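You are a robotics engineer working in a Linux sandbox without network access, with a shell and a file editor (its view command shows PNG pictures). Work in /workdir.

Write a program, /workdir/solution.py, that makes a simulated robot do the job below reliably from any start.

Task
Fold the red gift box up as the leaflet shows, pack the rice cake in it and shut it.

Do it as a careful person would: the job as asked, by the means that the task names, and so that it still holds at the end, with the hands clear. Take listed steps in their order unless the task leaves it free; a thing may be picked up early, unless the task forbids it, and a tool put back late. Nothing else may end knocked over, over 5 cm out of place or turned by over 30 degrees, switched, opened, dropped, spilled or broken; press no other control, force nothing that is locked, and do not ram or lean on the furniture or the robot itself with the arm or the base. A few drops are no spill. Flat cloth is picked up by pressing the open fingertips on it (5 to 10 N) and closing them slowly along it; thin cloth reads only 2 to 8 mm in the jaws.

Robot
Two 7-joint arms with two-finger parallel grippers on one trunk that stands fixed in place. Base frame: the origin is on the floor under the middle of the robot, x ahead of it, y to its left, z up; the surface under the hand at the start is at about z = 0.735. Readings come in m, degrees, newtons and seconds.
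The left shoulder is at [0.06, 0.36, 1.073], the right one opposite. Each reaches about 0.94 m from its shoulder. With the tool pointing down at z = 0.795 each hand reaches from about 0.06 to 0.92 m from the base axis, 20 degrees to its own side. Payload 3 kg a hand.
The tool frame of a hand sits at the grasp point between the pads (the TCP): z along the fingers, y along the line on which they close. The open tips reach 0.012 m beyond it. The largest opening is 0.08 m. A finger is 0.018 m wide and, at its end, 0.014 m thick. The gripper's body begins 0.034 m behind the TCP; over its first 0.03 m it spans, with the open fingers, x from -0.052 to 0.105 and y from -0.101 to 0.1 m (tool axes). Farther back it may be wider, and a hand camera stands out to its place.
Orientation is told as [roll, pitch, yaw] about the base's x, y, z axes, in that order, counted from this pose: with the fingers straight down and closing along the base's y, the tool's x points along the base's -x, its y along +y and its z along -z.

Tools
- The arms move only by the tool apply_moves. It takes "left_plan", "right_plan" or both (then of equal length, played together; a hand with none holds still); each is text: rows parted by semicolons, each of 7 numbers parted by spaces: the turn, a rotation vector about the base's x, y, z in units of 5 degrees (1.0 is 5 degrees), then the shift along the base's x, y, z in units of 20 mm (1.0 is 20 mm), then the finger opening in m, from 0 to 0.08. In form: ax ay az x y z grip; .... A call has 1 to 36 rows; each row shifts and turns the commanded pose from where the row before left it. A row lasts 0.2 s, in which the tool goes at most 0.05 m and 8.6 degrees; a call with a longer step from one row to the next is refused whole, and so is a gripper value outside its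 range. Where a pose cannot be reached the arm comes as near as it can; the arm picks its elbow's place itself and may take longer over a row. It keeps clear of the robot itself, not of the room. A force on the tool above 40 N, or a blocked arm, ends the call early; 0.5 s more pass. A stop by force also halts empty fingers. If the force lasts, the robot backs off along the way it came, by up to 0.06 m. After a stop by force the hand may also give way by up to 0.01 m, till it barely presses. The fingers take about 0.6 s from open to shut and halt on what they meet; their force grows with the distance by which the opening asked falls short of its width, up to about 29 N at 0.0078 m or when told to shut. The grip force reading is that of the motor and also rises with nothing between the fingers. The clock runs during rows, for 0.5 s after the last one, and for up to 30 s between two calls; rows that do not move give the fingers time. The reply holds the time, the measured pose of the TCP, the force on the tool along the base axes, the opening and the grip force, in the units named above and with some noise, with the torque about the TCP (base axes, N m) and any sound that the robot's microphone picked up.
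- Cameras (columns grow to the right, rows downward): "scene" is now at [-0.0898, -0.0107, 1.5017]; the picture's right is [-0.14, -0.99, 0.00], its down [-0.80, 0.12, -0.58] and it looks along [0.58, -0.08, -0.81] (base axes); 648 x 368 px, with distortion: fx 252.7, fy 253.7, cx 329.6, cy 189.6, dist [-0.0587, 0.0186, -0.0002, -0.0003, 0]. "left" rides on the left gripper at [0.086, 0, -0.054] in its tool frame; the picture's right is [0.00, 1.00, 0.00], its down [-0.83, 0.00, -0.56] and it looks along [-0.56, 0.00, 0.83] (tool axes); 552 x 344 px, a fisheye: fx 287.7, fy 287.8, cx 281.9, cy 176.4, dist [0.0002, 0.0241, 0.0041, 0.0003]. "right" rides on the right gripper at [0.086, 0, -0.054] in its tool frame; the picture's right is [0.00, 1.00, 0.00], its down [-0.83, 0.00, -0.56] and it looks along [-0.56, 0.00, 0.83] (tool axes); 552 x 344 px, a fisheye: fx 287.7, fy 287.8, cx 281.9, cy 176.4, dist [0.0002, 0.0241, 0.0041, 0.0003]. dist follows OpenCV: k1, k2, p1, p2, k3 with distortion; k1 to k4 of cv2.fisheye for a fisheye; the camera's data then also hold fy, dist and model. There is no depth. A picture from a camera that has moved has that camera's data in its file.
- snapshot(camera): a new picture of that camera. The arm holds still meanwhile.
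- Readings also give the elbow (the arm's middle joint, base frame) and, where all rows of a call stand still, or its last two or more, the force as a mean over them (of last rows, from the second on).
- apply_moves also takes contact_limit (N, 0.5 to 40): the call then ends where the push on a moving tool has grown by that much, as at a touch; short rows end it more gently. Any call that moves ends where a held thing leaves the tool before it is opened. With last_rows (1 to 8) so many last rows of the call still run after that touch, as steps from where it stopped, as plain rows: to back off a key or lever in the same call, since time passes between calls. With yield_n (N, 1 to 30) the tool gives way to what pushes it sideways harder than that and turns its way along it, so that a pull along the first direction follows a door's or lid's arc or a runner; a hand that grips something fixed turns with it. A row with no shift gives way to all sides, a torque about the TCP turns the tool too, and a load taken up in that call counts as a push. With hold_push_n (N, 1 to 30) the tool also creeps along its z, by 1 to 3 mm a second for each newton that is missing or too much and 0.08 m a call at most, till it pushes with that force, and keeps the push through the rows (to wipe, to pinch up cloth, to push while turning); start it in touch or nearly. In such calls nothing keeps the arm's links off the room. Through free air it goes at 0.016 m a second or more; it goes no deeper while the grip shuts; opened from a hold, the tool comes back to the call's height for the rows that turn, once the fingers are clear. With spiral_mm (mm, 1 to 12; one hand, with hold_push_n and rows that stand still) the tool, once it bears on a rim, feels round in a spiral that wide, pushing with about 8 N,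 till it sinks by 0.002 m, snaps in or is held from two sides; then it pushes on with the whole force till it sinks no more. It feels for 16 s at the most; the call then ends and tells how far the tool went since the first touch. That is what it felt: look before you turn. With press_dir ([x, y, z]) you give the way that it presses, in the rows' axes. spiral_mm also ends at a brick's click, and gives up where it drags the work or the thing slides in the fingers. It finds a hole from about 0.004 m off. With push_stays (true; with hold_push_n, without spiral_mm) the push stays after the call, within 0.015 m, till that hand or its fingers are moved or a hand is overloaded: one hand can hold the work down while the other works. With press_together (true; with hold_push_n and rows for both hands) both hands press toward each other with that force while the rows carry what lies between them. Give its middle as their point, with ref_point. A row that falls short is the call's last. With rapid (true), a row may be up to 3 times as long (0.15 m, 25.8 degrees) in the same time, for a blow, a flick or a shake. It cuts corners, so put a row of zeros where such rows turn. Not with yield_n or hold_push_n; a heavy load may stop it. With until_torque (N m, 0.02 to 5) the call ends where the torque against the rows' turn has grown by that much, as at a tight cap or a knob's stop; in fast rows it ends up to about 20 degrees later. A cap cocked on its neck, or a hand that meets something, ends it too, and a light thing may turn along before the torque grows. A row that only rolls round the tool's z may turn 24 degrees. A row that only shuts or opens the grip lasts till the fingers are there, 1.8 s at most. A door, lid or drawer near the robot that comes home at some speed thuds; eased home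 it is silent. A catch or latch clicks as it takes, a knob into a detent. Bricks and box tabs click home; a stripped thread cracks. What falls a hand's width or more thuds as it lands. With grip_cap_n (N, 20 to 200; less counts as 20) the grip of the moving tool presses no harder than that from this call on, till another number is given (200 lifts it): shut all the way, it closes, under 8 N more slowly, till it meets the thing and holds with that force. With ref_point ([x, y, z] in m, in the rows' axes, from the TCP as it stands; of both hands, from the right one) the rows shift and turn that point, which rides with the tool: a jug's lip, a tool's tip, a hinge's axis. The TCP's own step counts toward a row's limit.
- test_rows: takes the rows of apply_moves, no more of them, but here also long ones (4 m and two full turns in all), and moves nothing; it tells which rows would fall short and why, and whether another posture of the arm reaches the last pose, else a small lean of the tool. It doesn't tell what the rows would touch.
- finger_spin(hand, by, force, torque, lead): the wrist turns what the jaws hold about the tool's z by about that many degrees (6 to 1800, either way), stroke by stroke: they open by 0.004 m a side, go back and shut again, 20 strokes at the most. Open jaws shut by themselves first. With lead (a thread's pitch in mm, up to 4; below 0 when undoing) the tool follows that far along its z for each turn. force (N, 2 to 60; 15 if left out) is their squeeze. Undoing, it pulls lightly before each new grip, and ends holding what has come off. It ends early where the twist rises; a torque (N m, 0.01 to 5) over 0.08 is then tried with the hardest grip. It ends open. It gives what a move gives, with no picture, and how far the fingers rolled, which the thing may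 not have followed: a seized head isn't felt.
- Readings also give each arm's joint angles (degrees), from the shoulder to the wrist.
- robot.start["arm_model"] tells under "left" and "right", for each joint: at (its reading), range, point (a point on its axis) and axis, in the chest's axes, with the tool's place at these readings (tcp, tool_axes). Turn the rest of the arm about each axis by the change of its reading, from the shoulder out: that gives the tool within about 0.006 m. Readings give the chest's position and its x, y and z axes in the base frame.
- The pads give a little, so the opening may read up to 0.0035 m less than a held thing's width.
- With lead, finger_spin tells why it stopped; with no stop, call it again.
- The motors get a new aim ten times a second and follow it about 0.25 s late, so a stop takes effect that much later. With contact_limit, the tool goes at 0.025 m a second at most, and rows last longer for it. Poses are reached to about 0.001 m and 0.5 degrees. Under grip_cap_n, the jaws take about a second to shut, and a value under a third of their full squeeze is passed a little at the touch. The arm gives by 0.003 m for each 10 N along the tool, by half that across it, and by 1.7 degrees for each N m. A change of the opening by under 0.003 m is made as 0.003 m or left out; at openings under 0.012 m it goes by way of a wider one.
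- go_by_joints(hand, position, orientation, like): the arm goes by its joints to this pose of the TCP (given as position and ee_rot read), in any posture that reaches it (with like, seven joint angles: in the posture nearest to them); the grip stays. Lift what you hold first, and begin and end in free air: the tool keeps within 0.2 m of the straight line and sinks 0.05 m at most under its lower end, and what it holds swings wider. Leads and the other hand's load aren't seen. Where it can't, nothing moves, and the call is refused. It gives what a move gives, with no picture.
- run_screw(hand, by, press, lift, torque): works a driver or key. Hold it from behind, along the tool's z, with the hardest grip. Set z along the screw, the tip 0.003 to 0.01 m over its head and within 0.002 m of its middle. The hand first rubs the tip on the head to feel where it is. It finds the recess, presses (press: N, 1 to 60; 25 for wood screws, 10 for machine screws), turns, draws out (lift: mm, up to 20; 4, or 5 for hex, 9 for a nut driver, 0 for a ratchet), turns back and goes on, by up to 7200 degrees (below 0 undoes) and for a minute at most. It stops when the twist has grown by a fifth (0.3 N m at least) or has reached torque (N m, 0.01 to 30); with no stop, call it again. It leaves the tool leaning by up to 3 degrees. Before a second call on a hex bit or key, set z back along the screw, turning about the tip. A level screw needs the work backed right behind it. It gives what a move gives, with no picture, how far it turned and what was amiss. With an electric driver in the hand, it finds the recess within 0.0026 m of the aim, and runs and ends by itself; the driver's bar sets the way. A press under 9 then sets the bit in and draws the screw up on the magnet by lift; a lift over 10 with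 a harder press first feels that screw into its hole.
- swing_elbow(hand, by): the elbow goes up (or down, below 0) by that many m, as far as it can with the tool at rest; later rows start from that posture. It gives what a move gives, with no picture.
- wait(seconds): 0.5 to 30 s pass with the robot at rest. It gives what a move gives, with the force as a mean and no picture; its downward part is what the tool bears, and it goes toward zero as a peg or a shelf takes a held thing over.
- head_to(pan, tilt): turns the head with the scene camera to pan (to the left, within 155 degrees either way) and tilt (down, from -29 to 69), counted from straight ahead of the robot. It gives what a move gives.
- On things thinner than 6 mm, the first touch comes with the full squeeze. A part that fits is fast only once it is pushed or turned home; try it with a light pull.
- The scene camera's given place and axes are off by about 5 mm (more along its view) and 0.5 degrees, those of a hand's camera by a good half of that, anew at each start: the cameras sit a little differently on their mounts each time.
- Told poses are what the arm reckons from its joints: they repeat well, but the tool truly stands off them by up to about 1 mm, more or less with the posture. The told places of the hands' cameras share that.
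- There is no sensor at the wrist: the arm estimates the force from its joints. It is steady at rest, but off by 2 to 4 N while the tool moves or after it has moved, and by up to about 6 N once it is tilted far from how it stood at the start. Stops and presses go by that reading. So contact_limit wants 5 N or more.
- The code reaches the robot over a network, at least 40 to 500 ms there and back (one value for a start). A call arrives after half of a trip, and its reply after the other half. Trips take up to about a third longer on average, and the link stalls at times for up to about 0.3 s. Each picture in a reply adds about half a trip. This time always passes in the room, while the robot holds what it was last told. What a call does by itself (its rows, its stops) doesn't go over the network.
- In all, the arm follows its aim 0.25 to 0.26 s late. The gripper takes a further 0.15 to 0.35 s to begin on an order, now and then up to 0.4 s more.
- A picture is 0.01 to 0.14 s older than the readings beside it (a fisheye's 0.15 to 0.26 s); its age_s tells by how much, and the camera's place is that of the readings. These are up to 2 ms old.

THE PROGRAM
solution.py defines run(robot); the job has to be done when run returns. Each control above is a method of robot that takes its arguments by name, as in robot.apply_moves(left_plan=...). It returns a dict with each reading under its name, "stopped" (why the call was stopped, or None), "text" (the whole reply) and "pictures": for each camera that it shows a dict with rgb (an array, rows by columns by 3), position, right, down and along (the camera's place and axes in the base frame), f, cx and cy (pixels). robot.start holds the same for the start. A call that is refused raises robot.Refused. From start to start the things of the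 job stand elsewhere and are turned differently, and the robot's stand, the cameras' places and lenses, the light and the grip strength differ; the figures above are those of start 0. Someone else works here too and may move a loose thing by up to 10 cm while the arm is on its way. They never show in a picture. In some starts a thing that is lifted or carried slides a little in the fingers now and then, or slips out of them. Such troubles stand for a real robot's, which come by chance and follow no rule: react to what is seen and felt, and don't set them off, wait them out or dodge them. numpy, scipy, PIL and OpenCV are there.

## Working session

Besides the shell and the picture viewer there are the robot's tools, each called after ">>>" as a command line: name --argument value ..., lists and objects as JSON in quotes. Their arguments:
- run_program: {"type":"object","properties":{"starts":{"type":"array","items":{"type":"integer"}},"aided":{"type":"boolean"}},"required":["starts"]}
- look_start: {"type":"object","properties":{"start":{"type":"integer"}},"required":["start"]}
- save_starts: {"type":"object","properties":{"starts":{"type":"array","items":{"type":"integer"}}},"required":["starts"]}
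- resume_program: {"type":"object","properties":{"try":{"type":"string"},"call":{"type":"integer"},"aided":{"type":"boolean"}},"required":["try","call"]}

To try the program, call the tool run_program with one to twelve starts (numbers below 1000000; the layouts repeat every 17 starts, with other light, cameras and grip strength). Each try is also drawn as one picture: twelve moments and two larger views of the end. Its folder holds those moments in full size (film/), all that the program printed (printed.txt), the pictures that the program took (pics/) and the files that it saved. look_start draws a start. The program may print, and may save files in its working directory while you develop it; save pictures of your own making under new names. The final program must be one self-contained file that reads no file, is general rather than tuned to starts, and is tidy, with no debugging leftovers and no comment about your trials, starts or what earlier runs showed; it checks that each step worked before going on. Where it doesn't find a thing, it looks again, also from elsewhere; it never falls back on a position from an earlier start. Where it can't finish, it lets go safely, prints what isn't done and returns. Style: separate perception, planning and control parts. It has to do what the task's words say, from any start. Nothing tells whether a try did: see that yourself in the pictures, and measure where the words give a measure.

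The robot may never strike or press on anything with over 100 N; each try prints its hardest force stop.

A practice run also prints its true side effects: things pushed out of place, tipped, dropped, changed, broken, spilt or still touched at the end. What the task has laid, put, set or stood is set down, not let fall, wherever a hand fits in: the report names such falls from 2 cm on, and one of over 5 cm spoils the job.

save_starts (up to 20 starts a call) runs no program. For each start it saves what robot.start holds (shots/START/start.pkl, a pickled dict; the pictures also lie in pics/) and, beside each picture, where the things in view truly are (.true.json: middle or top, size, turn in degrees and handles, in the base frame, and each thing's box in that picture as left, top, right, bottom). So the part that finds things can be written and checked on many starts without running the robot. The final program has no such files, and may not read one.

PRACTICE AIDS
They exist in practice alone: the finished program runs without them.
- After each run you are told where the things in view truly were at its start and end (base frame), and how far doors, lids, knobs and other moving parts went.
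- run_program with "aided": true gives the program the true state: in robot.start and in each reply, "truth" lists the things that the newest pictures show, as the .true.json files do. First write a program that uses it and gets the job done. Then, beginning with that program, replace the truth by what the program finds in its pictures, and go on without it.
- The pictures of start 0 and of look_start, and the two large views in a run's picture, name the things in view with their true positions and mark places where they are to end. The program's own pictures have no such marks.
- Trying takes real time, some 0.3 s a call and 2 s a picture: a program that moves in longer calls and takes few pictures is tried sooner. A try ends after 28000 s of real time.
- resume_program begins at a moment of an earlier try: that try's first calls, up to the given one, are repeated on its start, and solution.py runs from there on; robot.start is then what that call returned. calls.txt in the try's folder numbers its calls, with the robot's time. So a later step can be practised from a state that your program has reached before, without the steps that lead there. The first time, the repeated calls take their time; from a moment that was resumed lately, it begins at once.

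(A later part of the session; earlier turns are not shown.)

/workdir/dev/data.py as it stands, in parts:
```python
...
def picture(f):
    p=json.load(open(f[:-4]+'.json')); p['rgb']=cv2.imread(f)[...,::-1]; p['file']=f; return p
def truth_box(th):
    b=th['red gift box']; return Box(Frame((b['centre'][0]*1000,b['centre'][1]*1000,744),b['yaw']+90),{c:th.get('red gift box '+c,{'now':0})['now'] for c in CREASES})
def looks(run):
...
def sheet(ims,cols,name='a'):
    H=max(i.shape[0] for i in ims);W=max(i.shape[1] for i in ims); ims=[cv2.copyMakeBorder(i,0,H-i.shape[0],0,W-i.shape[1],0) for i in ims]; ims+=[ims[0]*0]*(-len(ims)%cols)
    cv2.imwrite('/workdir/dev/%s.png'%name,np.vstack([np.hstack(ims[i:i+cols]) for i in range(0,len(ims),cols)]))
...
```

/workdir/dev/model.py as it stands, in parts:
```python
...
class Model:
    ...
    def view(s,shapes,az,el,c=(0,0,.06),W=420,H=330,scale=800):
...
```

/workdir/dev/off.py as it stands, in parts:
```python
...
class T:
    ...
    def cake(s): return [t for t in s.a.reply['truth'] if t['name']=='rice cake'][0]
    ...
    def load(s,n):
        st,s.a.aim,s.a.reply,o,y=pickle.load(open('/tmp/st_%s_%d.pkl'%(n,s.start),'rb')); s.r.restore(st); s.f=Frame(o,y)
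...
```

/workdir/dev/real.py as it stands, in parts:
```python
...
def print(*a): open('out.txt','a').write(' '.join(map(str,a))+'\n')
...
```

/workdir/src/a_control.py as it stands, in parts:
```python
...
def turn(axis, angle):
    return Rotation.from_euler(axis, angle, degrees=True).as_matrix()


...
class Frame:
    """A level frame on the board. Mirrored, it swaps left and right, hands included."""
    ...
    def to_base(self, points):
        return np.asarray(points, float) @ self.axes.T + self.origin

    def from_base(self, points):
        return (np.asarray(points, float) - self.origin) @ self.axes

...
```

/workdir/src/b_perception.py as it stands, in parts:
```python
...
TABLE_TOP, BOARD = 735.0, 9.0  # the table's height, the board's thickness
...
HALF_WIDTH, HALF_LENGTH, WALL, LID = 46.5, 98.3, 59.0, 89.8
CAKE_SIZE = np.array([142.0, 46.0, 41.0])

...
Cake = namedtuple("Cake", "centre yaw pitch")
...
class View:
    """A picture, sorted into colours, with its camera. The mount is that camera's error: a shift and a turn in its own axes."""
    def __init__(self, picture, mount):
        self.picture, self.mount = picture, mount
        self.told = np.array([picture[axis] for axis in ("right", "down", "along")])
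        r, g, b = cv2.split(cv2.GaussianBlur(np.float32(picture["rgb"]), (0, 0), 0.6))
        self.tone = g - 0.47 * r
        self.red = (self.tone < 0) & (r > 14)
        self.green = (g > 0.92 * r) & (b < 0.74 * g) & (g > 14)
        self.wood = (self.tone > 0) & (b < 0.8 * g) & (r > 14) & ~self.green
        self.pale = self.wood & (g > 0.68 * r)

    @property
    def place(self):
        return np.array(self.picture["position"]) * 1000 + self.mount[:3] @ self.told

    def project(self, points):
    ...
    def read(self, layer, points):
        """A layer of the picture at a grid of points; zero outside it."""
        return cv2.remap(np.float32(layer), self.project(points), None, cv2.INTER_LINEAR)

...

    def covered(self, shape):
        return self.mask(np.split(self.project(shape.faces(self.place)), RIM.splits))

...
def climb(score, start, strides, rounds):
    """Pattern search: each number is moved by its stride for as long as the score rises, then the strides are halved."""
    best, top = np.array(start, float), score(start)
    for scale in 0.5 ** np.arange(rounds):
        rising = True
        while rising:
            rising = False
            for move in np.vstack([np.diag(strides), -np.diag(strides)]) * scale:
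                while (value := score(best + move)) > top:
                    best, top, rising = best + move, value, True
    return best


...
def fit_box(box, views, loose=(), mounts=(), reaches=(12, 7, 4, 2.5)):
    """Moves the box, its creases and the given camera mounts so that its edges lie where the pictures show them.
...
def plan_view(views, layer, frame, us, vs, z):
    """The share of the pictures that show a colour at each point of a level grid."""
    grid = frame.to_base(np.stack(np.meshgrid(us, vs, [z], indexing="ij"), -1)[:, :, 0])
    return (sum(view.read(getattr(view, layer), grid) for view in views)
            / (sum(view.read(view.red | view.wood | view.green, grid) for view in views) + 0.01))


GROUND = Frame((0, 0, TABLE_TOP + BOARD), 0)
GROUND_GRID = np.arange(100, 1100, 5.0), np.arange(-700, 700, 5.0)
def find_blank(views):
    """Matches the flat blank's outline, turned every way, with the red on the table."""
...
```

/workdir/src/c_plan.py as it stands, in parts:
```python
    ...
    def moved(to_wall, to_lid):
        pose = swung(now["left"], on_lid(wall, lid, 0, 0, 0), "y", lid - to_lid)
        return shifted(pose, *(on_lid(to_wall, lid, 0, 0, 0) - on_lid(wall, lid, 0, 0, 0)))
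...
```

```bash
cd /workdir; export OMP_NUM_THREADS=1 OPENBLAS_NUM_THREADS=1; cat >> src/b_perception.py <<'E'


BOARD_HALF = np.array([310.0, 275.0])


def find_board(views, blank):
    """The middle of the pale board on which the blank lies."""
    us, vs = np.arange(-400, 700, 4.0), np.arange(-500, 500, 4.0)
    paleness = 2 * plan_view(views, "pale", blank, us, vs, 0) - plan_view(views, "wood", blank, us, vs, 0)
    grid = np.stack(np.meshgrid(*(np.arange(2 - half, half, 4) for half in BOARD_HALF)))

    def score(place):
        u, v = np.tensordot(turn("z", place[2])[:2, :2], grid, 1) + place[:2, None, None]
        return cv2.remap(paleness, np.float32(v - vs[0]) / 4, np.float32(u - us[0]) / 4, cv2.INTER_LINEAR).sum()
    u, v, yaw = climb(score, (BOARD_HALF[0] - 125, 0, 0), (16, 16, 4), 4)
    return blank.moved(u, v, yaw=yaw)


CAKE_HULL = np.array([(along, girth * np.cos(angle), girth * np.sin(angle)) for along, girth in ((-1, 0.55), (-0.87, 1), (0.87, 1), (1, 0.55))
                      for angle in np.arange(16) * np.pi / 8]) * CAKE_SIZE / 2


def cake_hull(cake):
    return CAKE_HULL @ (turn("z", cake.yaw) @ turn("y", cake.pitch)).T + cake.centre


def find_cake(views):
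    """The largest patch of green at the cake's height, then the pose whose silhouettes hold the most green and the least else."""
    height = CAKE_SIZE[2] / 2 - BOARD / 2
    green = cv2.morphologyEx(np.uint8(plan_view(views, "green", GROUND, *GROUND_GRID, height) > 0.55), cv2.MORPH_CLOSE, np.ones((3, 3)))
    patches, count = ndimage.label(green)
    cells = np.argwhere(patches == 1 + np.argmax(np.bincount(patches.ravel(), minlength=2)[1:])) * 5.0
    if len(cells) < 60:
        return None
    along = np.linalg.eigh(np.cov(cells.T))[1][:, 1]
    guess = [*GROUND.to_base((*cells.mean(0) + [axis[0] for axis in GROUND_GRID], height)), np.degrees(np.arctan2(along[1], along[0])), 0]
    layers = [2 * np.float32(view.leaf) - (view.leaf | view.wood | view.red) for view in views]

    def score(pose):
        hull = cake_hull(Cake(pose[:3], *pose[3:]))
        return sum(view.within(layer, hull) for view, layer in zip(views, layers)) - 3 * (pose[2] - guess[2]) ** 2 - 3 * pose[4] ** 2
    pose = climb(score, guess, (4, 4, 4, 4, 4), 4)
    return Cake(pose[:3], *pose[3:]) if score(pose) > 2500 else None
E
python3 - <<'E'
import re
s=open('/workdir/src/b_perception.py').read()
s=s.replace('''        self.pale = self.wood & (g > 0.68 * r)
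''','''        self.pale = self.wood & (g > 0.68 * r)
        self.leaf = cv2.morphologyEx(np.uint8(self.green), cv2.MORPH_CLOSE, cv2.getStructuringElement(cv2.MORPH_ELLIPSE, (9, 9))).view(bool)
''')
s=s.replace('''    def covered(self, shape):''','''    def within(self, layer, points):
        """The sum of a layer over the convex outline of the points, in square mm."""
        outline = cv2.convexHull(self.project(points))[:, 0]
        low, high = np.int32(outline.min(0)).clip(0), np.int32(outline.max(0) + 2).clip(0)
        patch = layer[low[1]:high[1], low[0]:high[0]]
        if not patch.size:
            return 0.0
        mask = cv2.fillConvexPoly(np.zeros(np.multiply(patch.shape, 4), np.uint8), np.int32((outline - low + 0.375) * 64), 255, shift=4)
        share = cv2.resize(mask, patch.shape[::-1], interpolation=cv2.INTER_AREA) / 255
        return (share * patch).sum() * (np.linalg.norm(points.mean(0) - self.place) / self.picture["f"]) ** 2

    def covered(self, shape):''')
open('/workdir/src/b_perception.py','w').write(s)
E
cat > dev/v5.py <<'E'
exec(open('/workdir/dev/off.py').read()); exec(open('/workdir/dev/data.py').read()); np.set_printoptions(precision=1)
def cerr(c,t):
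    if c is None: return None
    f=Frame(np.array(t['centre'])*1000,t['yaw']); return np.r_[f.from_base(c.centre),(c.yaw-t['yaw']+90)%180-90,abs(c.pitch)-t['tilt']]
for s in range(17):
    D=pickle.load(open('shots/%d/start.pkl'%s,'rb')); th={}
    for c in ('scene','left','right'):
        for t in json.load(open('shots/%d/pics/000_%s.true.json'%(s,c)))['things']: th[t['name']]=t
    f=truth_box(th).frame; ck=th['rice cake']
    V=[View(p,np.zeros(6)) for p in D['pictures'].values()]; t0=time.time(); b=find_board(V,f); t1=time.time(); c=find_cake(V); t2=time.time()
    print(s,f.origin[:2],f.yaw,'cake',f.from_base(np.array(ck['centre'])*1000),(ck['yaw']-f.yaw+90)%180-90,np.array(ck['size'])*1000,'board',f.from_base(b.origin)[:2]-(185,0),b.yaw-f.yaw,cerr(c,ck),'%.2f %.2f'%(t1-t0,t2-t1))
for run in sorted(glob.glob('runs/035_*')):
    L=looks(run); M={c:np.zeros(6) for c in ('scene','left','right')}; V=[View(p,M[c]) for l in L[:2] for c,p in l[1].items()]
    b=find_blank(V); b,n=fit_box(b,V,mounts=list(M.values()),reaches=(12,8,5,3,2.5,2.5)); f=L[0][2].frame; bd=find_board(V,b.frame)
    print(run,'board',f.from_base(bd.origin)[:2]-(185,0),bd.yaw-f.yaw,cerr(find_cake(V),L[0][3]['rice cake']))
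    for n,P,true,th in L[2:]:
        if th['rice cake']['centre'][2]<0.766 and len(P)>1: print('   ',n,''.join(c[0] for c in P),cerr(find_cake([View(p,M[c]) for c,p in P.items()]),th['rice cake']),end='')
    print()
E
python3 dev/v5.py
```

```text
Traceback (most recent call last):
  File "/workdir/dev/v5.py", line 10, in <module>
    V=[View(p,np.zeros(6)) for p in D['pictures'].values()]; t0=time.time(); b=find_board(V,f); t1=time.time(); c=find_cake(V); t2=time.time()
                                                                               ~~~~~~~~~~^^^^^
  File "b_perception.py", line 314, in find_board
  File "b_perception.py", line 204, in climb
  File "b_perception.py", line 312, in score
TypeError: tuple indices must be integers or slices, not tuple
```

```bash
cd /workdir; export OMP_NUM_THREADS=1 OPENBLAS_NUM_THREADS=1; sed -i 's/best, top = np.array(start, float), score(start)/best = np.array(start, float)\n    top = score(best)/' src/b_perception.py; python3 dev/v5.py
```

```text
0 [ 386. -192.] 1.0 cake [106.8 272.2  21. ] -4.0 [142.  46.  41.] board [-4.  6.] -0.5 [ 6.7  7.9 -6.5 -0.4  3.5] 0.09 0.09
1 [425. -85.] -1.0 cake [132.5 314.4  17. ] 51.0 [142.  46.  41.] board [-4. 10.] 0.0 [ 2.5  0.3 -5.5 -0.6 -4. ] 0.08 0.14
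2 [370. -21.] 0.0 cake [176. 274.  21.] 41.0 [142.  46.  41.] board [-8. 10.] -1.0 [-1.1 -3.6  1.  -0.5  0. ] 0.09 0.13
3 [ 409. -230.] 2.0 cake [150.  253.9  21. ] -36.0 [142.  46.  41.] board [ 6. -4.] 0.0 [-0.7  1.3 -3.  -0.3  1. ] 0.08 0.11
4 [ 376. -140.] 4.0 cake [129.  267.7  21. ] -15.0 [142.  46.  41.] board [-2. -4.] 0.0 [ 4.5 -0.7 -9.   4.3  3. ] 0.08 0.07
5 [ 464. -135.] 2.0 cake [150.5 270.9  21. ] 9.0 [142.  46.  41.] board [-12.  -0.] 0.0 [-7.5 -1.9  1.5  0.1  1. ] 0.08 0.12
6 [ 434. -140.] -1.0 cake [106.9 236.9  21. ] 60.0 [142.  46.  41.] board [-2. -0.] -0.5 [ 1.8  2.5 -1.   0.4  0. ] 0.05 0.06
7 [ 617. -108.] 47.0 cake [134.7 191.3  21. ] 4.0 [142.  46.  41.] board [-4.  2.] -0.5 [-435.9 -698.6   -5.   -80.4    8. ] 0.05 0.05
8 [ 432. -186.] -3.0 cake [ 31.  401.2  12. ] 21.0 [142.  46.  41.] board [2. 2.] -0.5 [6.1 5.4 8.5 0.2 0. ] 0.05 0.04
9 [ 431. -131.] -1.0 cake [120.8 243.1  21. ] -52.0 [142.  46.  41.] board [-8. -2.] 0.0 [-1.4  3.5 -4.5  0.2  2. ] 0.04 0.06
10 [ 385. -126.] 1.0 cake [130.1 232.8  21. ] 13.0 [142.  46.  41.] board [-4.  8.] 0.5 [-2.6 -7.  -5.  -0.7  2. ] 0.05 0.05
11 [ 421. -139.] 1.0 cake [181.5 253.9  21. ] 63.0 [142.  46.  41.] board [-4.  2.] -0.5 [-2.4  1.8  1.   0.2  0.5] 0.05 0.06
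12 [ 437. -170.] 2.0 cake [ 54.2 349.3  12. ] -4.0 [142.  46.  41.] board [-8.  4.] -0.5 [-1.9  6.5  2.  -1.4  4.5] 0.05 0.04
13 [ 420. -109.] 1.0 cake [108.1 231.1  21. ] 87.0 [142.  46.  41.] board [-8. 12.] 1.0 [-5.3 -3.6 -6.   0.3  0. ] 0.04 0.05
14 [383. -75.] 1.0 cake [170.4 253.1  21. ] 18.0 [142.  46.  41.] board [-14.   4.] -0.5 [  1.5  -2.3 -11.   -0.4   5. ] 0.04 0.05
15 [ 364. -133.] 2.0 cake [151.5 239.9  21. ] -52.0 [142.  46.  41.] board [-4.  0.] -0.5 [-0.2  0.6 -2.5 -4.2  4. ] 0.04 0.08
16 [476. -72.] 3.0 cake [161.3 308.   17. ] -36.0 [142.  46.  41.] board [-12.   4.] -0.5 [-6.6 -4.6  4.  -0.1 -3.5] 0.05 0.08
runs/035_start1 board [-0.8  2.7] 0.24128546586946698 [-2.1 -0.3  2.5 -0.2 -4.5]
    13 lr None    18 lr None    28 lr None    41 lr [-793.9 -234.6   -1.    63.7    7. ]    48 lr [-989.9 -454.5   -2.    83.7   -4. ]    55 slr [-5.9 -2.7  1.  -1.4 -2. ]    60 lr None    67 lr None    89 lr None    92 lr None    110 slr None    117 rl None
runs/035_start10 board [-2.2  4.1] 0.717467492420846 [ 1.3 -1.9  0.   0.4  0.5]
    14 lr None    19 lr None    28 lr None    40 lr [-2.3  1.2 -6.   1.3  5. ]    49 lr None    56 slr [-1.7 -5.4 -8.   5.   0. ]    61 lr None    68 lr None    82 lr None    85 lr [-29.5 -23.  -11.5  -0.2   4. ]    103 slr [-1.7 -7.  -3.5  6.   1. ]    110 rl [ 20.4 -44.2  -2.   54.    8. ]
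runs/035_start16 board [-2.5  1.2] -0.18855270331834362 [-0.8 -3.2 -1.  -0.6 -2.5]
    15 lr None    20 lr None    28 lr None    38 lr [-0.3  1.4 -2.5 -0.6 -3. ]    45 lr None    52 slr None    57 lr None    62 lr None    76 slr None
runs/035_start3 board [-1.1  0.3] -0.470623465487783 [-0.1 -0.2 -3.  -0.6  0. ]
    14 lr None    19 lr None    30 lr None    39 lr [  88.8 -688.4   -5.   -48.7   14. ]    47 lr None    54 slr [ 0.1 11.5 -6.5 11.2  2.5]    59 lr None    64 lr None    82 lr None    85 lr [ 24.8  38.9 -12.   -4.8   1. ]    100 slr [-1.2  0.9 -1.   3.9  2. ]    109 rl [  83.7 -665.3   -5.5  -43.7   14. ]
runs/035_start5 board [-0.9  0.9] -0.034751349160912604 [-0.4 -0.5 -1.   1.2  1. ]
    14 lr None    19 lr None    28 lr None    36 lr [-446.  -491.7   -4.   -63.5   12. ]    42 lr [ -502.8 -1017.2    -4.    -62.6    11. ]    49 slr [-444.3 -638.2   -9.    80.7    5. ]    54 lr None    59 lr None    81 lr None    84 lr None    102 slr [-1.7 16.5 -4.  19.   1. ]    111 rl [-426.9 -527.1   -5.   -84.8   12. ]    120 rl [-478.7 -578.3    5.    87.9 -166. ]    127 rl [-465.7 -552.7    5.    85.9 -166. ]    133 rl None    139 rl None    145 rl None    149 lr [-477.6 -576.8    5.    87.6 -167. ]    158 slr [  -7.6   -3.     9.    -0.7 -177. ]
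runs/035_start8 board [-2.9 -1.4] -0.7341067216882178 [-1.7 -2.8  3.   0.4  1. ]
    14 lr None    19 lr None    29 lr None    39 lr None    46 lr None    53 slr [-1.8 -3.6  3.  -1.1  2. ]    58 lr None    63 slr [-2.7 -3.3  2.  -0.2  0. ]
```

```bash
cd /workdir; export OMP_NUM_THREADS=1 OPENBLAS_NUM_THREADS=1; python3 - <<'E'
s=open('/workdir/src/b_perception.py').read()
s=s[:s.index('def find_cake(views)')]+'''def fit_cake(cake, views):
    """The pose nearby whose silhouettes hold the most green and the least else, and by how many square mm the green prevails."""
    layers = [2 * np.float32(view.leaf) - (view.leaf | view.wood | view.red) for view in views]

    def score(pose):
        hull = cake_hull(Cake(pose[:3], *pose[3:]))
        return sum(view.within(layer, hull) for view, layer in zip(views, layers)) - 3 * (pose[2] - cake.centre[2]) ** 2 - 3 * pose[4] ** 2
    pose = climb(score, [*cake.centre, cake.yaw, cake.pitch], (4, 4, 4, 4, 4), 4)
    return Cake(pose[:3], *pose[3:]), score(pose)


def find_cake(views, near, radius):
    """Tries the cake on every patch of green that lies within a radius of a place, on the board or on the table."""
    frame, steps_out = Frame((*near[:2], TABLE_TOP + (BOARD + CAKE_SIZE[2]) / 2), 0), np.arange(-radius, radius, 5.0)
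    green = cv2.morphologyEx(np.uint8(plan_view(views, "green", frame, steps_out, steps_out, 0) > 0.55), cv2.MORPH_CLOSE, np.ones((3, 3)))
    patches, count = ndimage.label(green)
    fits = [(None, 3000)]
    for cells in (steps_out[np.argwhere(patches == label + 1)] for label in range(count)):
        if 60 < len(cells) < 700:
            along = np.linalg.eigh(np.cov(cells.T))[1][:, 1]
            fits.append(fit_cake(Cake(frame.to_base((*cells.mean(0), 0)), np.degrees(np.arctan2(along[1], along[0])), 0), views))
    return max(fits, key=lambda fit: fit[1])[0]
'''
open('/workdir/src/b_perception.py','w').write(s)
s=open('dev/v5.py').read()
s=s.replace('c=find_cake(V)','c=find_cake(V,f.origin,520)').replace('cerr(find_cake(V)','cerr(find_cake(V,f.origin,520)').replace("for c,p in P.items()]),th","for c,p in P.items()],np.array(th['rice cake']['centre'])*1000+(50,-40,0),200),th").replace("    print(s,f.origin","    if s==7: print(s,f.origin")
s=s.replace("and len(P)>1: print('   ',n,''.join(c[0] for c in P),cerr(","and len(P)>1 and find_cake([View(p,M[c]) for c,p in P.items()],np.array(th['rice cake']['centre'])*1000+(50,-40,0),200): print('   ',n,''.join(c[0] for c in P),cerr(")
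s+='''
ims=[]
for run,k in (('runs/035_start3',0),('runs/035_start3',1),('runs/035_start8',0),('runs/035_start1',1),('runs/035_start3',18),('runs/035_start10',20)):
    n,P,true,th=looks(run)[k]; v=View(P['left'],np.zeros(6)); t=th['rice cake']; c=Cake(np.array(t['centre'])*1000,t['yaw'],0); o=cv2.convexHull(v.project(cake_hull(c)))[:,0]
    im=cv2.resize(v.picture['rgb'][...,::-1].copy(),None,fx=2,fy=2,interpolation=cv2.INTER_CUBIC); cv2.polylines(im,[np.int32((o+.5)*2)],True,(255,0,255))
    for ct in cv2.findContours(cv2.resize(np.uint8(v.leaf),None,fx=2,fy=2,interpolation=0),0,1)[0]: cv2.polylines(im,[ct],True,(255,255,0))
    x,y=np.int32(o.mean(0)*2).clip(200,[904,488]); ims.append(im[y-200:y+200,x-200:x+200])
sheet(ims,3)
'''
open('dev/v5.py','w').write(s)
E
python3 dev/v5.py
```

```text
7 [ 617. -108.] 47.0 cake [134.7 191.3  21. ] 4.0 [142.  46.  41.] board [-4.  2.] -0.5 [-3.9 -0.1  2.   0.9  4. ] 0.07 0.18
runs/035_start1 board [-0.8  2.7] 0.24128546586946698 [-2.1 -0.3  2.5 -0.2 -4.5]
    41 lr [ 0.8 -2.7 -3.   2.1 -4.5]    55 slr [-2.9 -1.   3.5  1.7 -4. ]
runs/035_start10 board [-2.2  4.1] 0.717467492420846 [ 1.3 -1.7  0.   0.8  1. ]
    40 lr [-0.7  0.2 -4.   1.7  5. ]    56 slr [-2.9 -5.8 -8.   5.8  1. ]    85 lr [-29.6 -22.9 -11.5  -0.2   4. ]    103 slr [-0.5 -6.7 -3.   6.4  1. ]
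runs/035_start16 board [-2.5  1.2] -0.18855270331834362 [-1.3 -3.6 -1.   1.9 -5. ]
    38 lr [-0.9  0.4 -1.5 -0.5 -3. ]
runs/035_start3 board [-1.1  0.3] -0.470623465487783 [  36.6 -955.    -4.    51.1    7. ]
    39 lr [ 4.4  3.9 -6.5 -3.2  3. ]    54 slr [ 1.6 14.9 -8.  13.3  2.5]    85 lr [ 18.9  39.5 -12.  -10.    1. ]    100 slr [-1.6  1.  -1.   4.2  2. ]
runs/035_start5 board [-0.9  0.9] -0.034751349160912604 [-0.2 -0.4 -1.   1.1  1. ]
    36 lr [  7.4  -3.7 -11.    0.5   3. ]    49 slr [ 6.7  5.6 -8.   5.4  1. ]    102 slr [-2.8 15.3 -3.  18.4  0.5]    111 rl [-22.7  37.3  -6.   55.1   8. ]    120 rl [  -3.5    4.1    3.     5.7 -178. ]    158 slr [  -5.9   -2.2    7.     0.8 -178. ]
runs/035_start8 board [-2.9 -1.4] -0.7341067216882178 [-1.8 -3.   3.   0.   1. ]
    53 slr [ 0.4 -3.8  1.5 -0.9  2.5]    63 slr [-2.5 -3.7  2.5 -0.9  0.5]
```

View /workdir/dev/a.png

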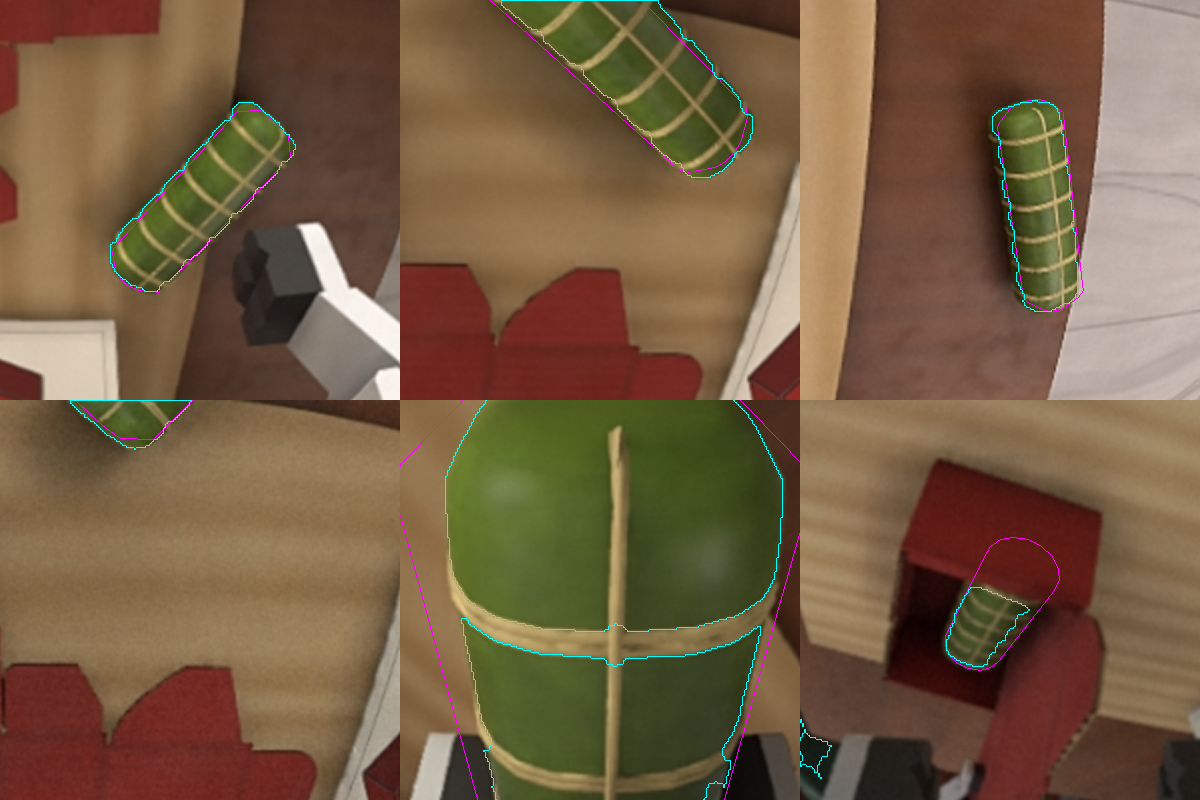

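```bash
cd /workdir; export OMP_NUM_THREADS=1 OPENBLAS_NUM_THREADS=1; python3 - <<'E'
s=open('/workdir/src/b_perception.py').read()
s=s[:s.index('CAKE_HULL = ')]+'''CAKE_HULL = np.array([(along, girth * np.cos(angle), girth * np.sin(angle)) for along, girth in ((-1, 0.7), (-0.9, 1), (0.9, 1), (1, 0.7))
                      for angle in np.arange(16) * np.pi / 8]) * CAKE_SIZE / 2


def cake_hull(cake, margin=0):
    return CAKE_HULL * (1 + 2 * margin / CAKE_SIZE) @ (turn("z", cake.yaw) @ turn("y", cake.pitch)).T + cake.centre


def fit_cake(cake, views):
    """The pose nearby whose silhouettes hold the most green and the least else.

    Also gives by how many square mm the green prevails within them, less the green that is left around them.
    """
    layers = [2 * np.float32(view.leaf) - (view.leaf | view.wood | view.red) for view in views]

    def score(pose):
        hull = cake_hull(Cake(pose[:3], *pose[3:]))
        return sum(view.within(layer, hull) for view, layer in zip(views, layers)) - 3 * (pose[2] - cake.centre[2]) ** 2 - 3 * pose[4] ** 2
    pose = climb(score, [*cake.centre, cake.yaw, cake.pitch], (4, 4, 4, 4, 4), 4)
    fitted = Cake(pose[:3], *pose[3:])
    return fitted, score(pose) - sum(view.within(view.leaf, cake_hull(fitted, 20)) - view.within(view.leaf, cake_hull(fitted, 4)) for view in views)


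def find_cake(views, near, radius):
    """Tries the cake on every patch of green that lies within a radius of a place, on the board or on the table."""
    frame, offsets = Frame((*near[:2], TABLE_TOP + (BOARD + CAKE_SIZE[2]) / 2), 0), np.arange(-radius - 70, radius + 70, 5.0)
    green = cv2.morphologyEx(np.uint8(plan_view(views, "green", frame, offsets, offsets, 0) > 0.55), cv2.MORPH_CLOSE, np.ones((3, 3)))
    patches, count = ndimage.label(green)
    fits = [(None, 3000)]
    for cells in (offsets[np.argwhere(patches == label + 1)] for label in range(count)):
        if 60 < len(cells) < 700 and np.linalg.norm(cells.mean(0)) < radius:
            along = np.linalg.eigh(np.cov(cells.T))[1][:, 1]
            fits.append(fit_cake(Cake(frame.to_base((*cells.mean(0), 0)), np.degrees(np.arctan2(along[1], along[0])), 0), views))
    return max(fits, key=lambda fit: fit[1])[0]
'''
s=s.replace("CAKE_SIZE = np.array([142.0, 46.0, 41.0])","CAKE_SIZE = np.array([142.0, 43.0, 41.0])")
open('/workdir/src/b_perception.py','w').write(s)
E
cat > dev/v5.py <<'E'
exec(open('/workdir/dev/off.py').read()); exec(open('/workdir/dev/data.py').read()); np.set_printoptions(precision=1)
def cerr(c,t):
    if c is None: return None
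    f=Frame(np.array(t['centre'])*1000,t['yaw']); return np.r_[f.from_base(c.centre),(c.yaw-t['yaw']+90)%180-90,abs(c.pitch)-t['tilt']]
for run in sorted(glob.glob('runs/035_*')):
    L=looks(run); M={c:np.zeros(6) for c in ('scene','left','right')}; V=[View(p,M[c]) for l in L[:2] for c,p in l[1].items()]
    b=find_blank(V); b,n=fit_box(b,V,mounts=list(M.values()),reaches=(12,8,5,3,2.5,2.5)); f=L[0][2].frame; bd=find_board(V,b.frame)
    t0=time.time(); c=find_cake(V,bd.origin,560); print(run,cerr(c,L[0][3]['rice cake']),fit_cake(c,V)[1].round(),round(time.time()-t0,2),'first only',cerr(find_cake(V[:3],bd.origin,560),L[0][3]['rice cake']),'left only',cerr(find_cake(V[1:2],bd.origin,560),L[0][3]['rice cake']))
E
python3 dev/v5.py
```

```text
runs/035_start1 [-0.7 -1.1  0.  -0.6 -2. ] 20772.0 0.19 first only [-1.1 -0.5  1.  -0.1 -3.5] left only [ 2.6 -0.9 -4.  -0.3 -6. ]
runs/035_start10 [ 1.2 -1.1  0.5  0.7  0. ] 33607.0 0.19 first only [ 1.2 -1.3  0.5  0.8  0. ] left only [-1.6 -2.4 -5.  -0.2  3.5]
runs/035_start16 [-1.5 -3.9 -1.   0.7 -4. ] 26406.0 0.16 first only [-2.  -3.9 -1.  -0.2 -4. ] left only [-0.1 -1.2 -5.   0.7 -7. ]
runs/035_start3 [ 0.8  0.6 -4.  -0.3  0. ] 32595.0 0.24 first only [ 1.1  0.9 -4.5 -0.3  0. ] left only [ 1.9  0.6 -5.  -1.4  2. ]
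runs/035_start5 [ 0.6 -0.9 -1.   1.1  0.5] 28132.0 0.15 first only [ 0.7 -1.3 -2.   1.1  0.5] left only [ 4.6  0.1 -7.5  0.4  1. ]
runs/035_start8 [-1.6 -3.1  3.  -0.3  1. ] 17173.0 0.12 first only [-0.  -2.8  1.5 -0.2  1. ] left only [ 0.6 -2.2  2.   0.4  0.5]
```

```bash
cd /workdir; grep -h "stopped\|TROUBLE" runs/03[2-5]*/out.txt | cut -c1-400 | grep -o "TROUBLE.*\|stopped.*" | sort | uniq -c | sort -rn | head -12; python3 - <<'E'
import json,glob,collections
c=collections.Counter()
for f in glob.glob('/workdir/runs/0[23]*/log.jsonl'):
    for r in map(json.loads,open(f)):
        if r.get('stopped'):
            import re; c[re.sub(r'\d+(\.\d+)?','N',r['stopped'])[:260]]+=1
for k,v in c.most_common(): print(v,k)
E
grep -h "swing_lid\|bar_side\|let_go_lid" runs/035_*/out.txt | cut -c1-170 | awk '$1<70'; grep -h "raise_side\|fold_ear\|lift_bar" runs/035_*/out.txt | cut -c1-90 | sort -k2,2 -k1,1n | awk '{$3="";print}' | head -60
```

```text
      1 TROUBLE stopped in row 8 (right hand): the force on the tool passed its limit at 40 N (the readings are from after the stop); the commanded pose is now the measured one
      1 TROUBLE stopped in row 7 (right hand): the force on the tool passed its limit at 40 N (the readings are from after the stop); the commanded pose is now the measured one
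      1 TROUBLE stopped in row 6 (left hand): the force on the tool passed its limit at 49 N (the readings are from after the stop); the commanded pose is now the measured one
      1 TROUBLE stopped in row 6 (left hand): the force on the tool passed its limit at 40 N (the readings are from after the stop); the commanded pose is now the measured one
      1 TROUBLE stopped in row 4 (right hand): the force on the tool passed its limit at 54 N (the readings are from after the stop); the commanded pose is now the measured one
      1 TROUBLE stopped in row 35 (left hand): the held thing left the tool; the commanded pose is now the measured one
      1 TROUBLE stopped in row 3 (left hand): the held thing left the tool; the commanded pose is now the measured one
      1 TROUBLE stopped in row 28 (right hand): the force on the tool passed its limit at 40 N (the readings are from after the stop); the commanded pose is now the measured one
      1 TROUBLE stopped in row 17 (left hand): the force on the tool passed its limit at 40 N (the readings are from after the stop); the commanded pose is now the measured one
      1 TROUBLE stopped in row 15 (left hand): the force on the tool passed its limit at 44 N (the readings are from after the stop); the commanded pose is now the measured one
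      1 TROUBLE stopped in row 1 (left hand): the force on the tool passed its limit at 40 N (the readings are from after the stop); the commanded pose is now the measured one
18 stopped in row N (right hand): the force on the tool passed its limit at N N (the readings are from after the stop); the commanded pose is now the measured one
10 stopped in row N (left hand): the held thing left the tool; the commanded pose is now the measured one
8 stopped in row N (left hand): the force on the tool passed its limit at N N (the readings are from after the stop); the commanded pose is now the measured one
2 stopped in row N (right hand): the force on the tool changed by as much as was asked; the commanded pose now lies on the row's line, as far along as the tool got
2 stopped in row N (right hand): the held thing left the tool; the commanded pose is now the measured one
1 stopped in row N (left hand): the force on the tool changed by as much as was asked; the commanded pose now lies on the row's line, as far along as the tool got
54 swing_lid.0 t=124 d[-6.  0.] y0 t1 | F=57 B=80 Lid=4 | l[1. 1. 1.] g44 r[ 3.  2. -1.] g3 
59 bar_side.7 t=134 d[14. -1.] y-2 t0 | F=84 B=88 Lid=-1 lfe=90 lbe=90 lo=90 lt=90 ro=17 | l[-4.  9. 17.] g0 r[ 5. -3.  0.] g3 
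62 let_go_lid.1 t=137 d[0. 0.] y0 t0 | F=84 B=83 | l[-2.  6. 16.] g0 r[ 3. -1.  1.] g40 
55 swing_lid.0 t=139 d[-12.  -2.] y0 t1 | F=60 B=72 Lid=13 | l[-0.  0. -0.] g44 r[-1. -0. -1.] g3 
60 bar_side.7 t=150 d[17.  4.] y-2 t0 | F=82 B=82 Lid=5 lfe=90 lbe=91 lo=91 lt=88 li=4 ro=33 | l[-2.  8. 19.] g0 r[ 4. -3.  0.] g3 
63 let_go_lid.1 t=154 d[ 0. -2.] y0 t0 | F=82 B=82 Lid=7 | l[-0.  4. 18.] g0 r[-1.  0.  0.] g40 
51 swing_lid.0 t=117 d[-4.  1.] y0 t0 | F=57 B=81 Lid=4 | l[1. 1. 1.] g44 r[ 3. -1.  2.] g3 
56 bar_side.7 t=127 d[15.  1.] y-3 t0 | F=84 B=88 Lid=-0 lfe=91 lbe=91 lo=90 lt=90 rbe=75 ro=23 | l[-3. 10. 18.] g0 r[ 4. -3.  1.] g3 
59 let_go_lid.1 t=130 d[ 0. -1.] y0 t0 | F=84 B=87 | l[-2.  7. 18.] g0 r[-1. -1.  2.] g40 
53 swing_lid.0 t=119 d[-5.  1.] y0 t1 | F=57 B=80 Lid=4 rbe=71 | l[-2.  1. -3.] g44 r[-0.  2. -0.] g3 
58 bar_side.7 t=128 d[14. -1.] y-2 t0 | F=84 B=88 Lid=-1 lfe=90 lbe=90 lo=90 lt=90 rbe=70 ro=16 | l[-5.  9. 15.] g0 r[ 4. -1. -3.] g3 
61 let_go_lid.1 t=131 d[ 0. -1.] y0 t0 | F=84 B=86 | l[-4.  5. 14.] g0 r[-1.  3. -1.] g40 
48 swing_lid.0 t=110 d[-6.  1.] y0 t1 | F=57 B=80 Lid=4 ro=34 | l[-0.  0. -1.] g44 r[-1.  1.  1.] g3 
53 bar_side.7 t=120 d[15. -0.] y-2 t0 | F=84 B=88 Lid=-2 lfe=90 lbe=90 lo=90 lt=90 ro=14 | l[-4.  9. 16.] g0 r[ 1. -2. -0.] g3 
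56 let_go_lid.1 t=122 d[ 0. -1.] y0 t0 | F=84 B=83 | l[-1.  6. 14.] g0 r[-2.  2.  1.] g40 
52 swing_lid.0 t=126 d[-4.  1.] y0 t1 | F=58 B=80 Lid=4 | l[1. 1. 1.] g44 r[3. 0. 1.] g3 
57 bar_side.7 t=137 d[15.  1.] y-2 t0 | F=86 B=89 Lid=-2 lfe=90 lbe=90 lo=90 lt=91 ro=13 | l[-5.  9. 16.] g0 r[ 6. -4. -1.] g3 
60 let_go_lid.1 t=140 d[ 0. -2.] y0 t0 | F=86 B=83 | l[-3.  4. 15.] g0 r[2. 0. 2.] g40 
30 fold_ear.5  d[0. 0.] y0 t0 | F=62 B=54 rbe=69 | l[ 0. -1. 2.] g3 r[-2. 0. 0.] g4
30 fold_ear.5  d[ 0. -1.] y0 t0 | F=62 B=52 rbe=71 | l[-2. 1. 0.] g3 r[-1. -0. -1.]
30 fold_ear.5  d[0. 0.] y0 t0 | F=62 B=53 rbe=70 | l[-1. 1. -1.] g3 r[ 3. -1. 1.] g4
30 fold_ear.5  d[ 0. -1.] y0 t0 | F=61 B=49 rbe=71 | l[ 0. -1. 2.] g3 r[-1. -1. 0.]
31 fold_ear.5  d[0. 0.] y0 t0 | F=62 B=54 rfe=70 | l[ 0. -1. 1.] g3 r[-2. -0. -0.] g4
31 fold_ear.5  d[1. 0.] y0 t0 | F=61 B=53 rbe=69 | l[-1. 1. 1.] g3 r[ 1. -0. -1.] g4
31 fold_ear.5  d[ 0. -1.] y0 t0 | F=62 B=52 rfe=71 | l[0. 0. 1.] g3 r[ 1. -0. -0.] g40
33 fold_ear.5  d[0. 0.] y0 t0 | F=62 B=52 rbe=70 | l[ 0. -0. -1.] g3 r[ 0. 0. -0.] g4
33 fold_ear.5  d[ 0. -1.] y0 t0 | F=62 B=49 rfe=71 | l[1. 0. 0.] g3 r[-1. -1. -1.] g40
34 fold_ear.5  d[0. 0.] y0 t0 | F=62 B=52 rfe=68 | l[ 1. -1. -1.] g3 r[ 0. -0. -1.] g4
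34 fold_ear.5  d[0. 0.] y0 t0 | F=62 B=53 rfe=71 | l[-0. -1. -1.] g3 r[1. 0. 2.] g40 H
34 fold_ear.5  d[1. 0.] y0 t0 | F=61 B=53 rfe=71 | l[-1. 2. 1.] g3 r[ 1. 0. -0.] g4
39 fold_ear.5  d[-1. -1.] y0 t0 | F=57 B=57 lfe=65 | l[-1. 0. -1.] g40 r[-3. 0. 0.]
40 fold_ear.5  d[-1. -2.] y0 t0 | F=57 B=57 lbe=77 | l[-1. 1. 1.] g40 r[-2. -1. -0.]
42 fold_ear.5  d[1. 0.] y0 t0 | F=57 B=55 lfe=66 | l[-0. 1. 0.] g40 r[ 2. -0. -1.] g
43 fold_ear.5  d[-1. -1.] y0 t1 | F=57 B=55 lbe=79 | l[0. 1. 1.] g40 r[ 2. -2. 2.] g
43 fold_ear.5  d[-1. -1.] y0 t0 | F=58 B=57 lfe=66 | l[0. 0. 1.] g40 r[ 2. -1. 3.] g
43 fold_ear.5  d[0. 0.] y0 t0 | F=57 B=56 lfe=66 | l[-2. 0. -2.] g40 r[-0. 1. -2.] g
44 fold_ear.5  d[-1. -1.] y0 t0 | F=58 B=56 lbe=82 | l[-0. 0. 0.] g40 r[ 2. -2. 3.
44 fold_ear.5  d[-3. -4.] y1 t1 | F=60 B=46 lfe=62 | l[ 2. -1. -0.] g40 r[ 0. 1. -0.
45 fold_ear.5  d[0. 0.] y0 t0 | F=57 B=56 lfe=68 | l[-1. 2. 0.] g40 r[2. 1. 2.] g3
45 fold_ear.5  d[-1. 0.] y0 t0 | F=57 B=56 lbe=78 | l[-2. 0. -1.] g40 r[-1. 2. -1.
46 fold_ear.5  d[-1. -1.] y0 t0 | F=57 B=56 lbe=79 | l[-1. 1. -0.] g40 r[ 3. -1. 2.
47 fold_ear.5  d[-6. -7.] y2 t4 | F=60 B=46 Lid=9 lbe=71 lo=2 | l[ 0. -0. 1.] g40 r[
80 lift_bar.1  d[-3. -0.] y0 t0 | F=84 B=80 Lid=2 lfe=65 lo=48 lt=53 | l[-1. 0. 0.]
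81 lift_bar.1  d[ 0. -1.] y0 t0 | F=88 B=88 lfe=83 lo=47 lt=54 | l[-1. -0. -1.] g0 r[
81 lift_bar.1  d[-7. -1.] y0 t4 | F=88 B=87 Lid=5 lfe=83 lo=46 lt=56 | l[ 1. -2. -1.]
88 lift_bar.1  d[-4. -0.] y0 t0 | F=83 B=80 Lid=3 lfe=68 lo=48 lt=53 rfe=71 rbe=75 |
32 raise_side.6  d[-0. 1.] y0 t0 | F=62 B=54 ro=45 | l[0. 0. 0.] g3 r[-0. 1. 0.] g4
32 raise_side.6  d[0. 0.] y0 t0 | F=62 B=52 ro=45 | l[1. 2. 0.] g3 r[0. 1. 2.] g44
35 raise_side.6  d[0. 0.] y0 t0 | F=62 B=52 ro=45 | l[-1. 2. -1.] g3 r[-1. 1. -1.] g
35 raise_side.6  d[0. 0.] y0 t0 | F=62 B=53 ro=46 | l[ 0. 1. -0.] g3 r[-0. 0. 0.] g
35 raise_side.6  d[1. 0.] y0 t1 | F=61 B=53 ro=45 | l[-0. 2. 2.] g3 r[2. 1. 1.] g44
35 raise_side.6  d[0. 0.] y0 t1 | F=61 B=49 ro=46 | l[1. 0. 1.] g3 r[-1. -1. 0.] g44
47 raise_side.6  d[-1. -0.] y0 t0 | F=57 B=57 lo=45 | l[-1. -0. 0.] g44 r[-1. -0. -2
50 raise_side.6  d[0. 0.] y0 t0 | F=57 B=55 lo=45 | l[1. 0. 1.] g44 r[ 2. -2. 0.] g3
51 raise_side.6  d[ 0. -1.] y0 t0 | F=58 B=57 lo=46 | l[1. 2. 2.] g44 r[ 3. -1. 2.]
52 raise_side.6  d[0. 0.] y0 t0 | F=57 B=56 lo=45 | l[-1. 2. -4.] g44 r[-0. 1. -0.]
53 raise_side.6  d[0. 0.] y0 t0 | F=57 B=56 lo=46 | l[ 0. -1. 2.] g44 r[ 5. -1. 1.]
54 raise_side.6  d[-6. -2.] y1 t1 | F=60 B=47 lbe=76 lo=45 | l[ 1. -1. -1.] g44 r[-1.
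```

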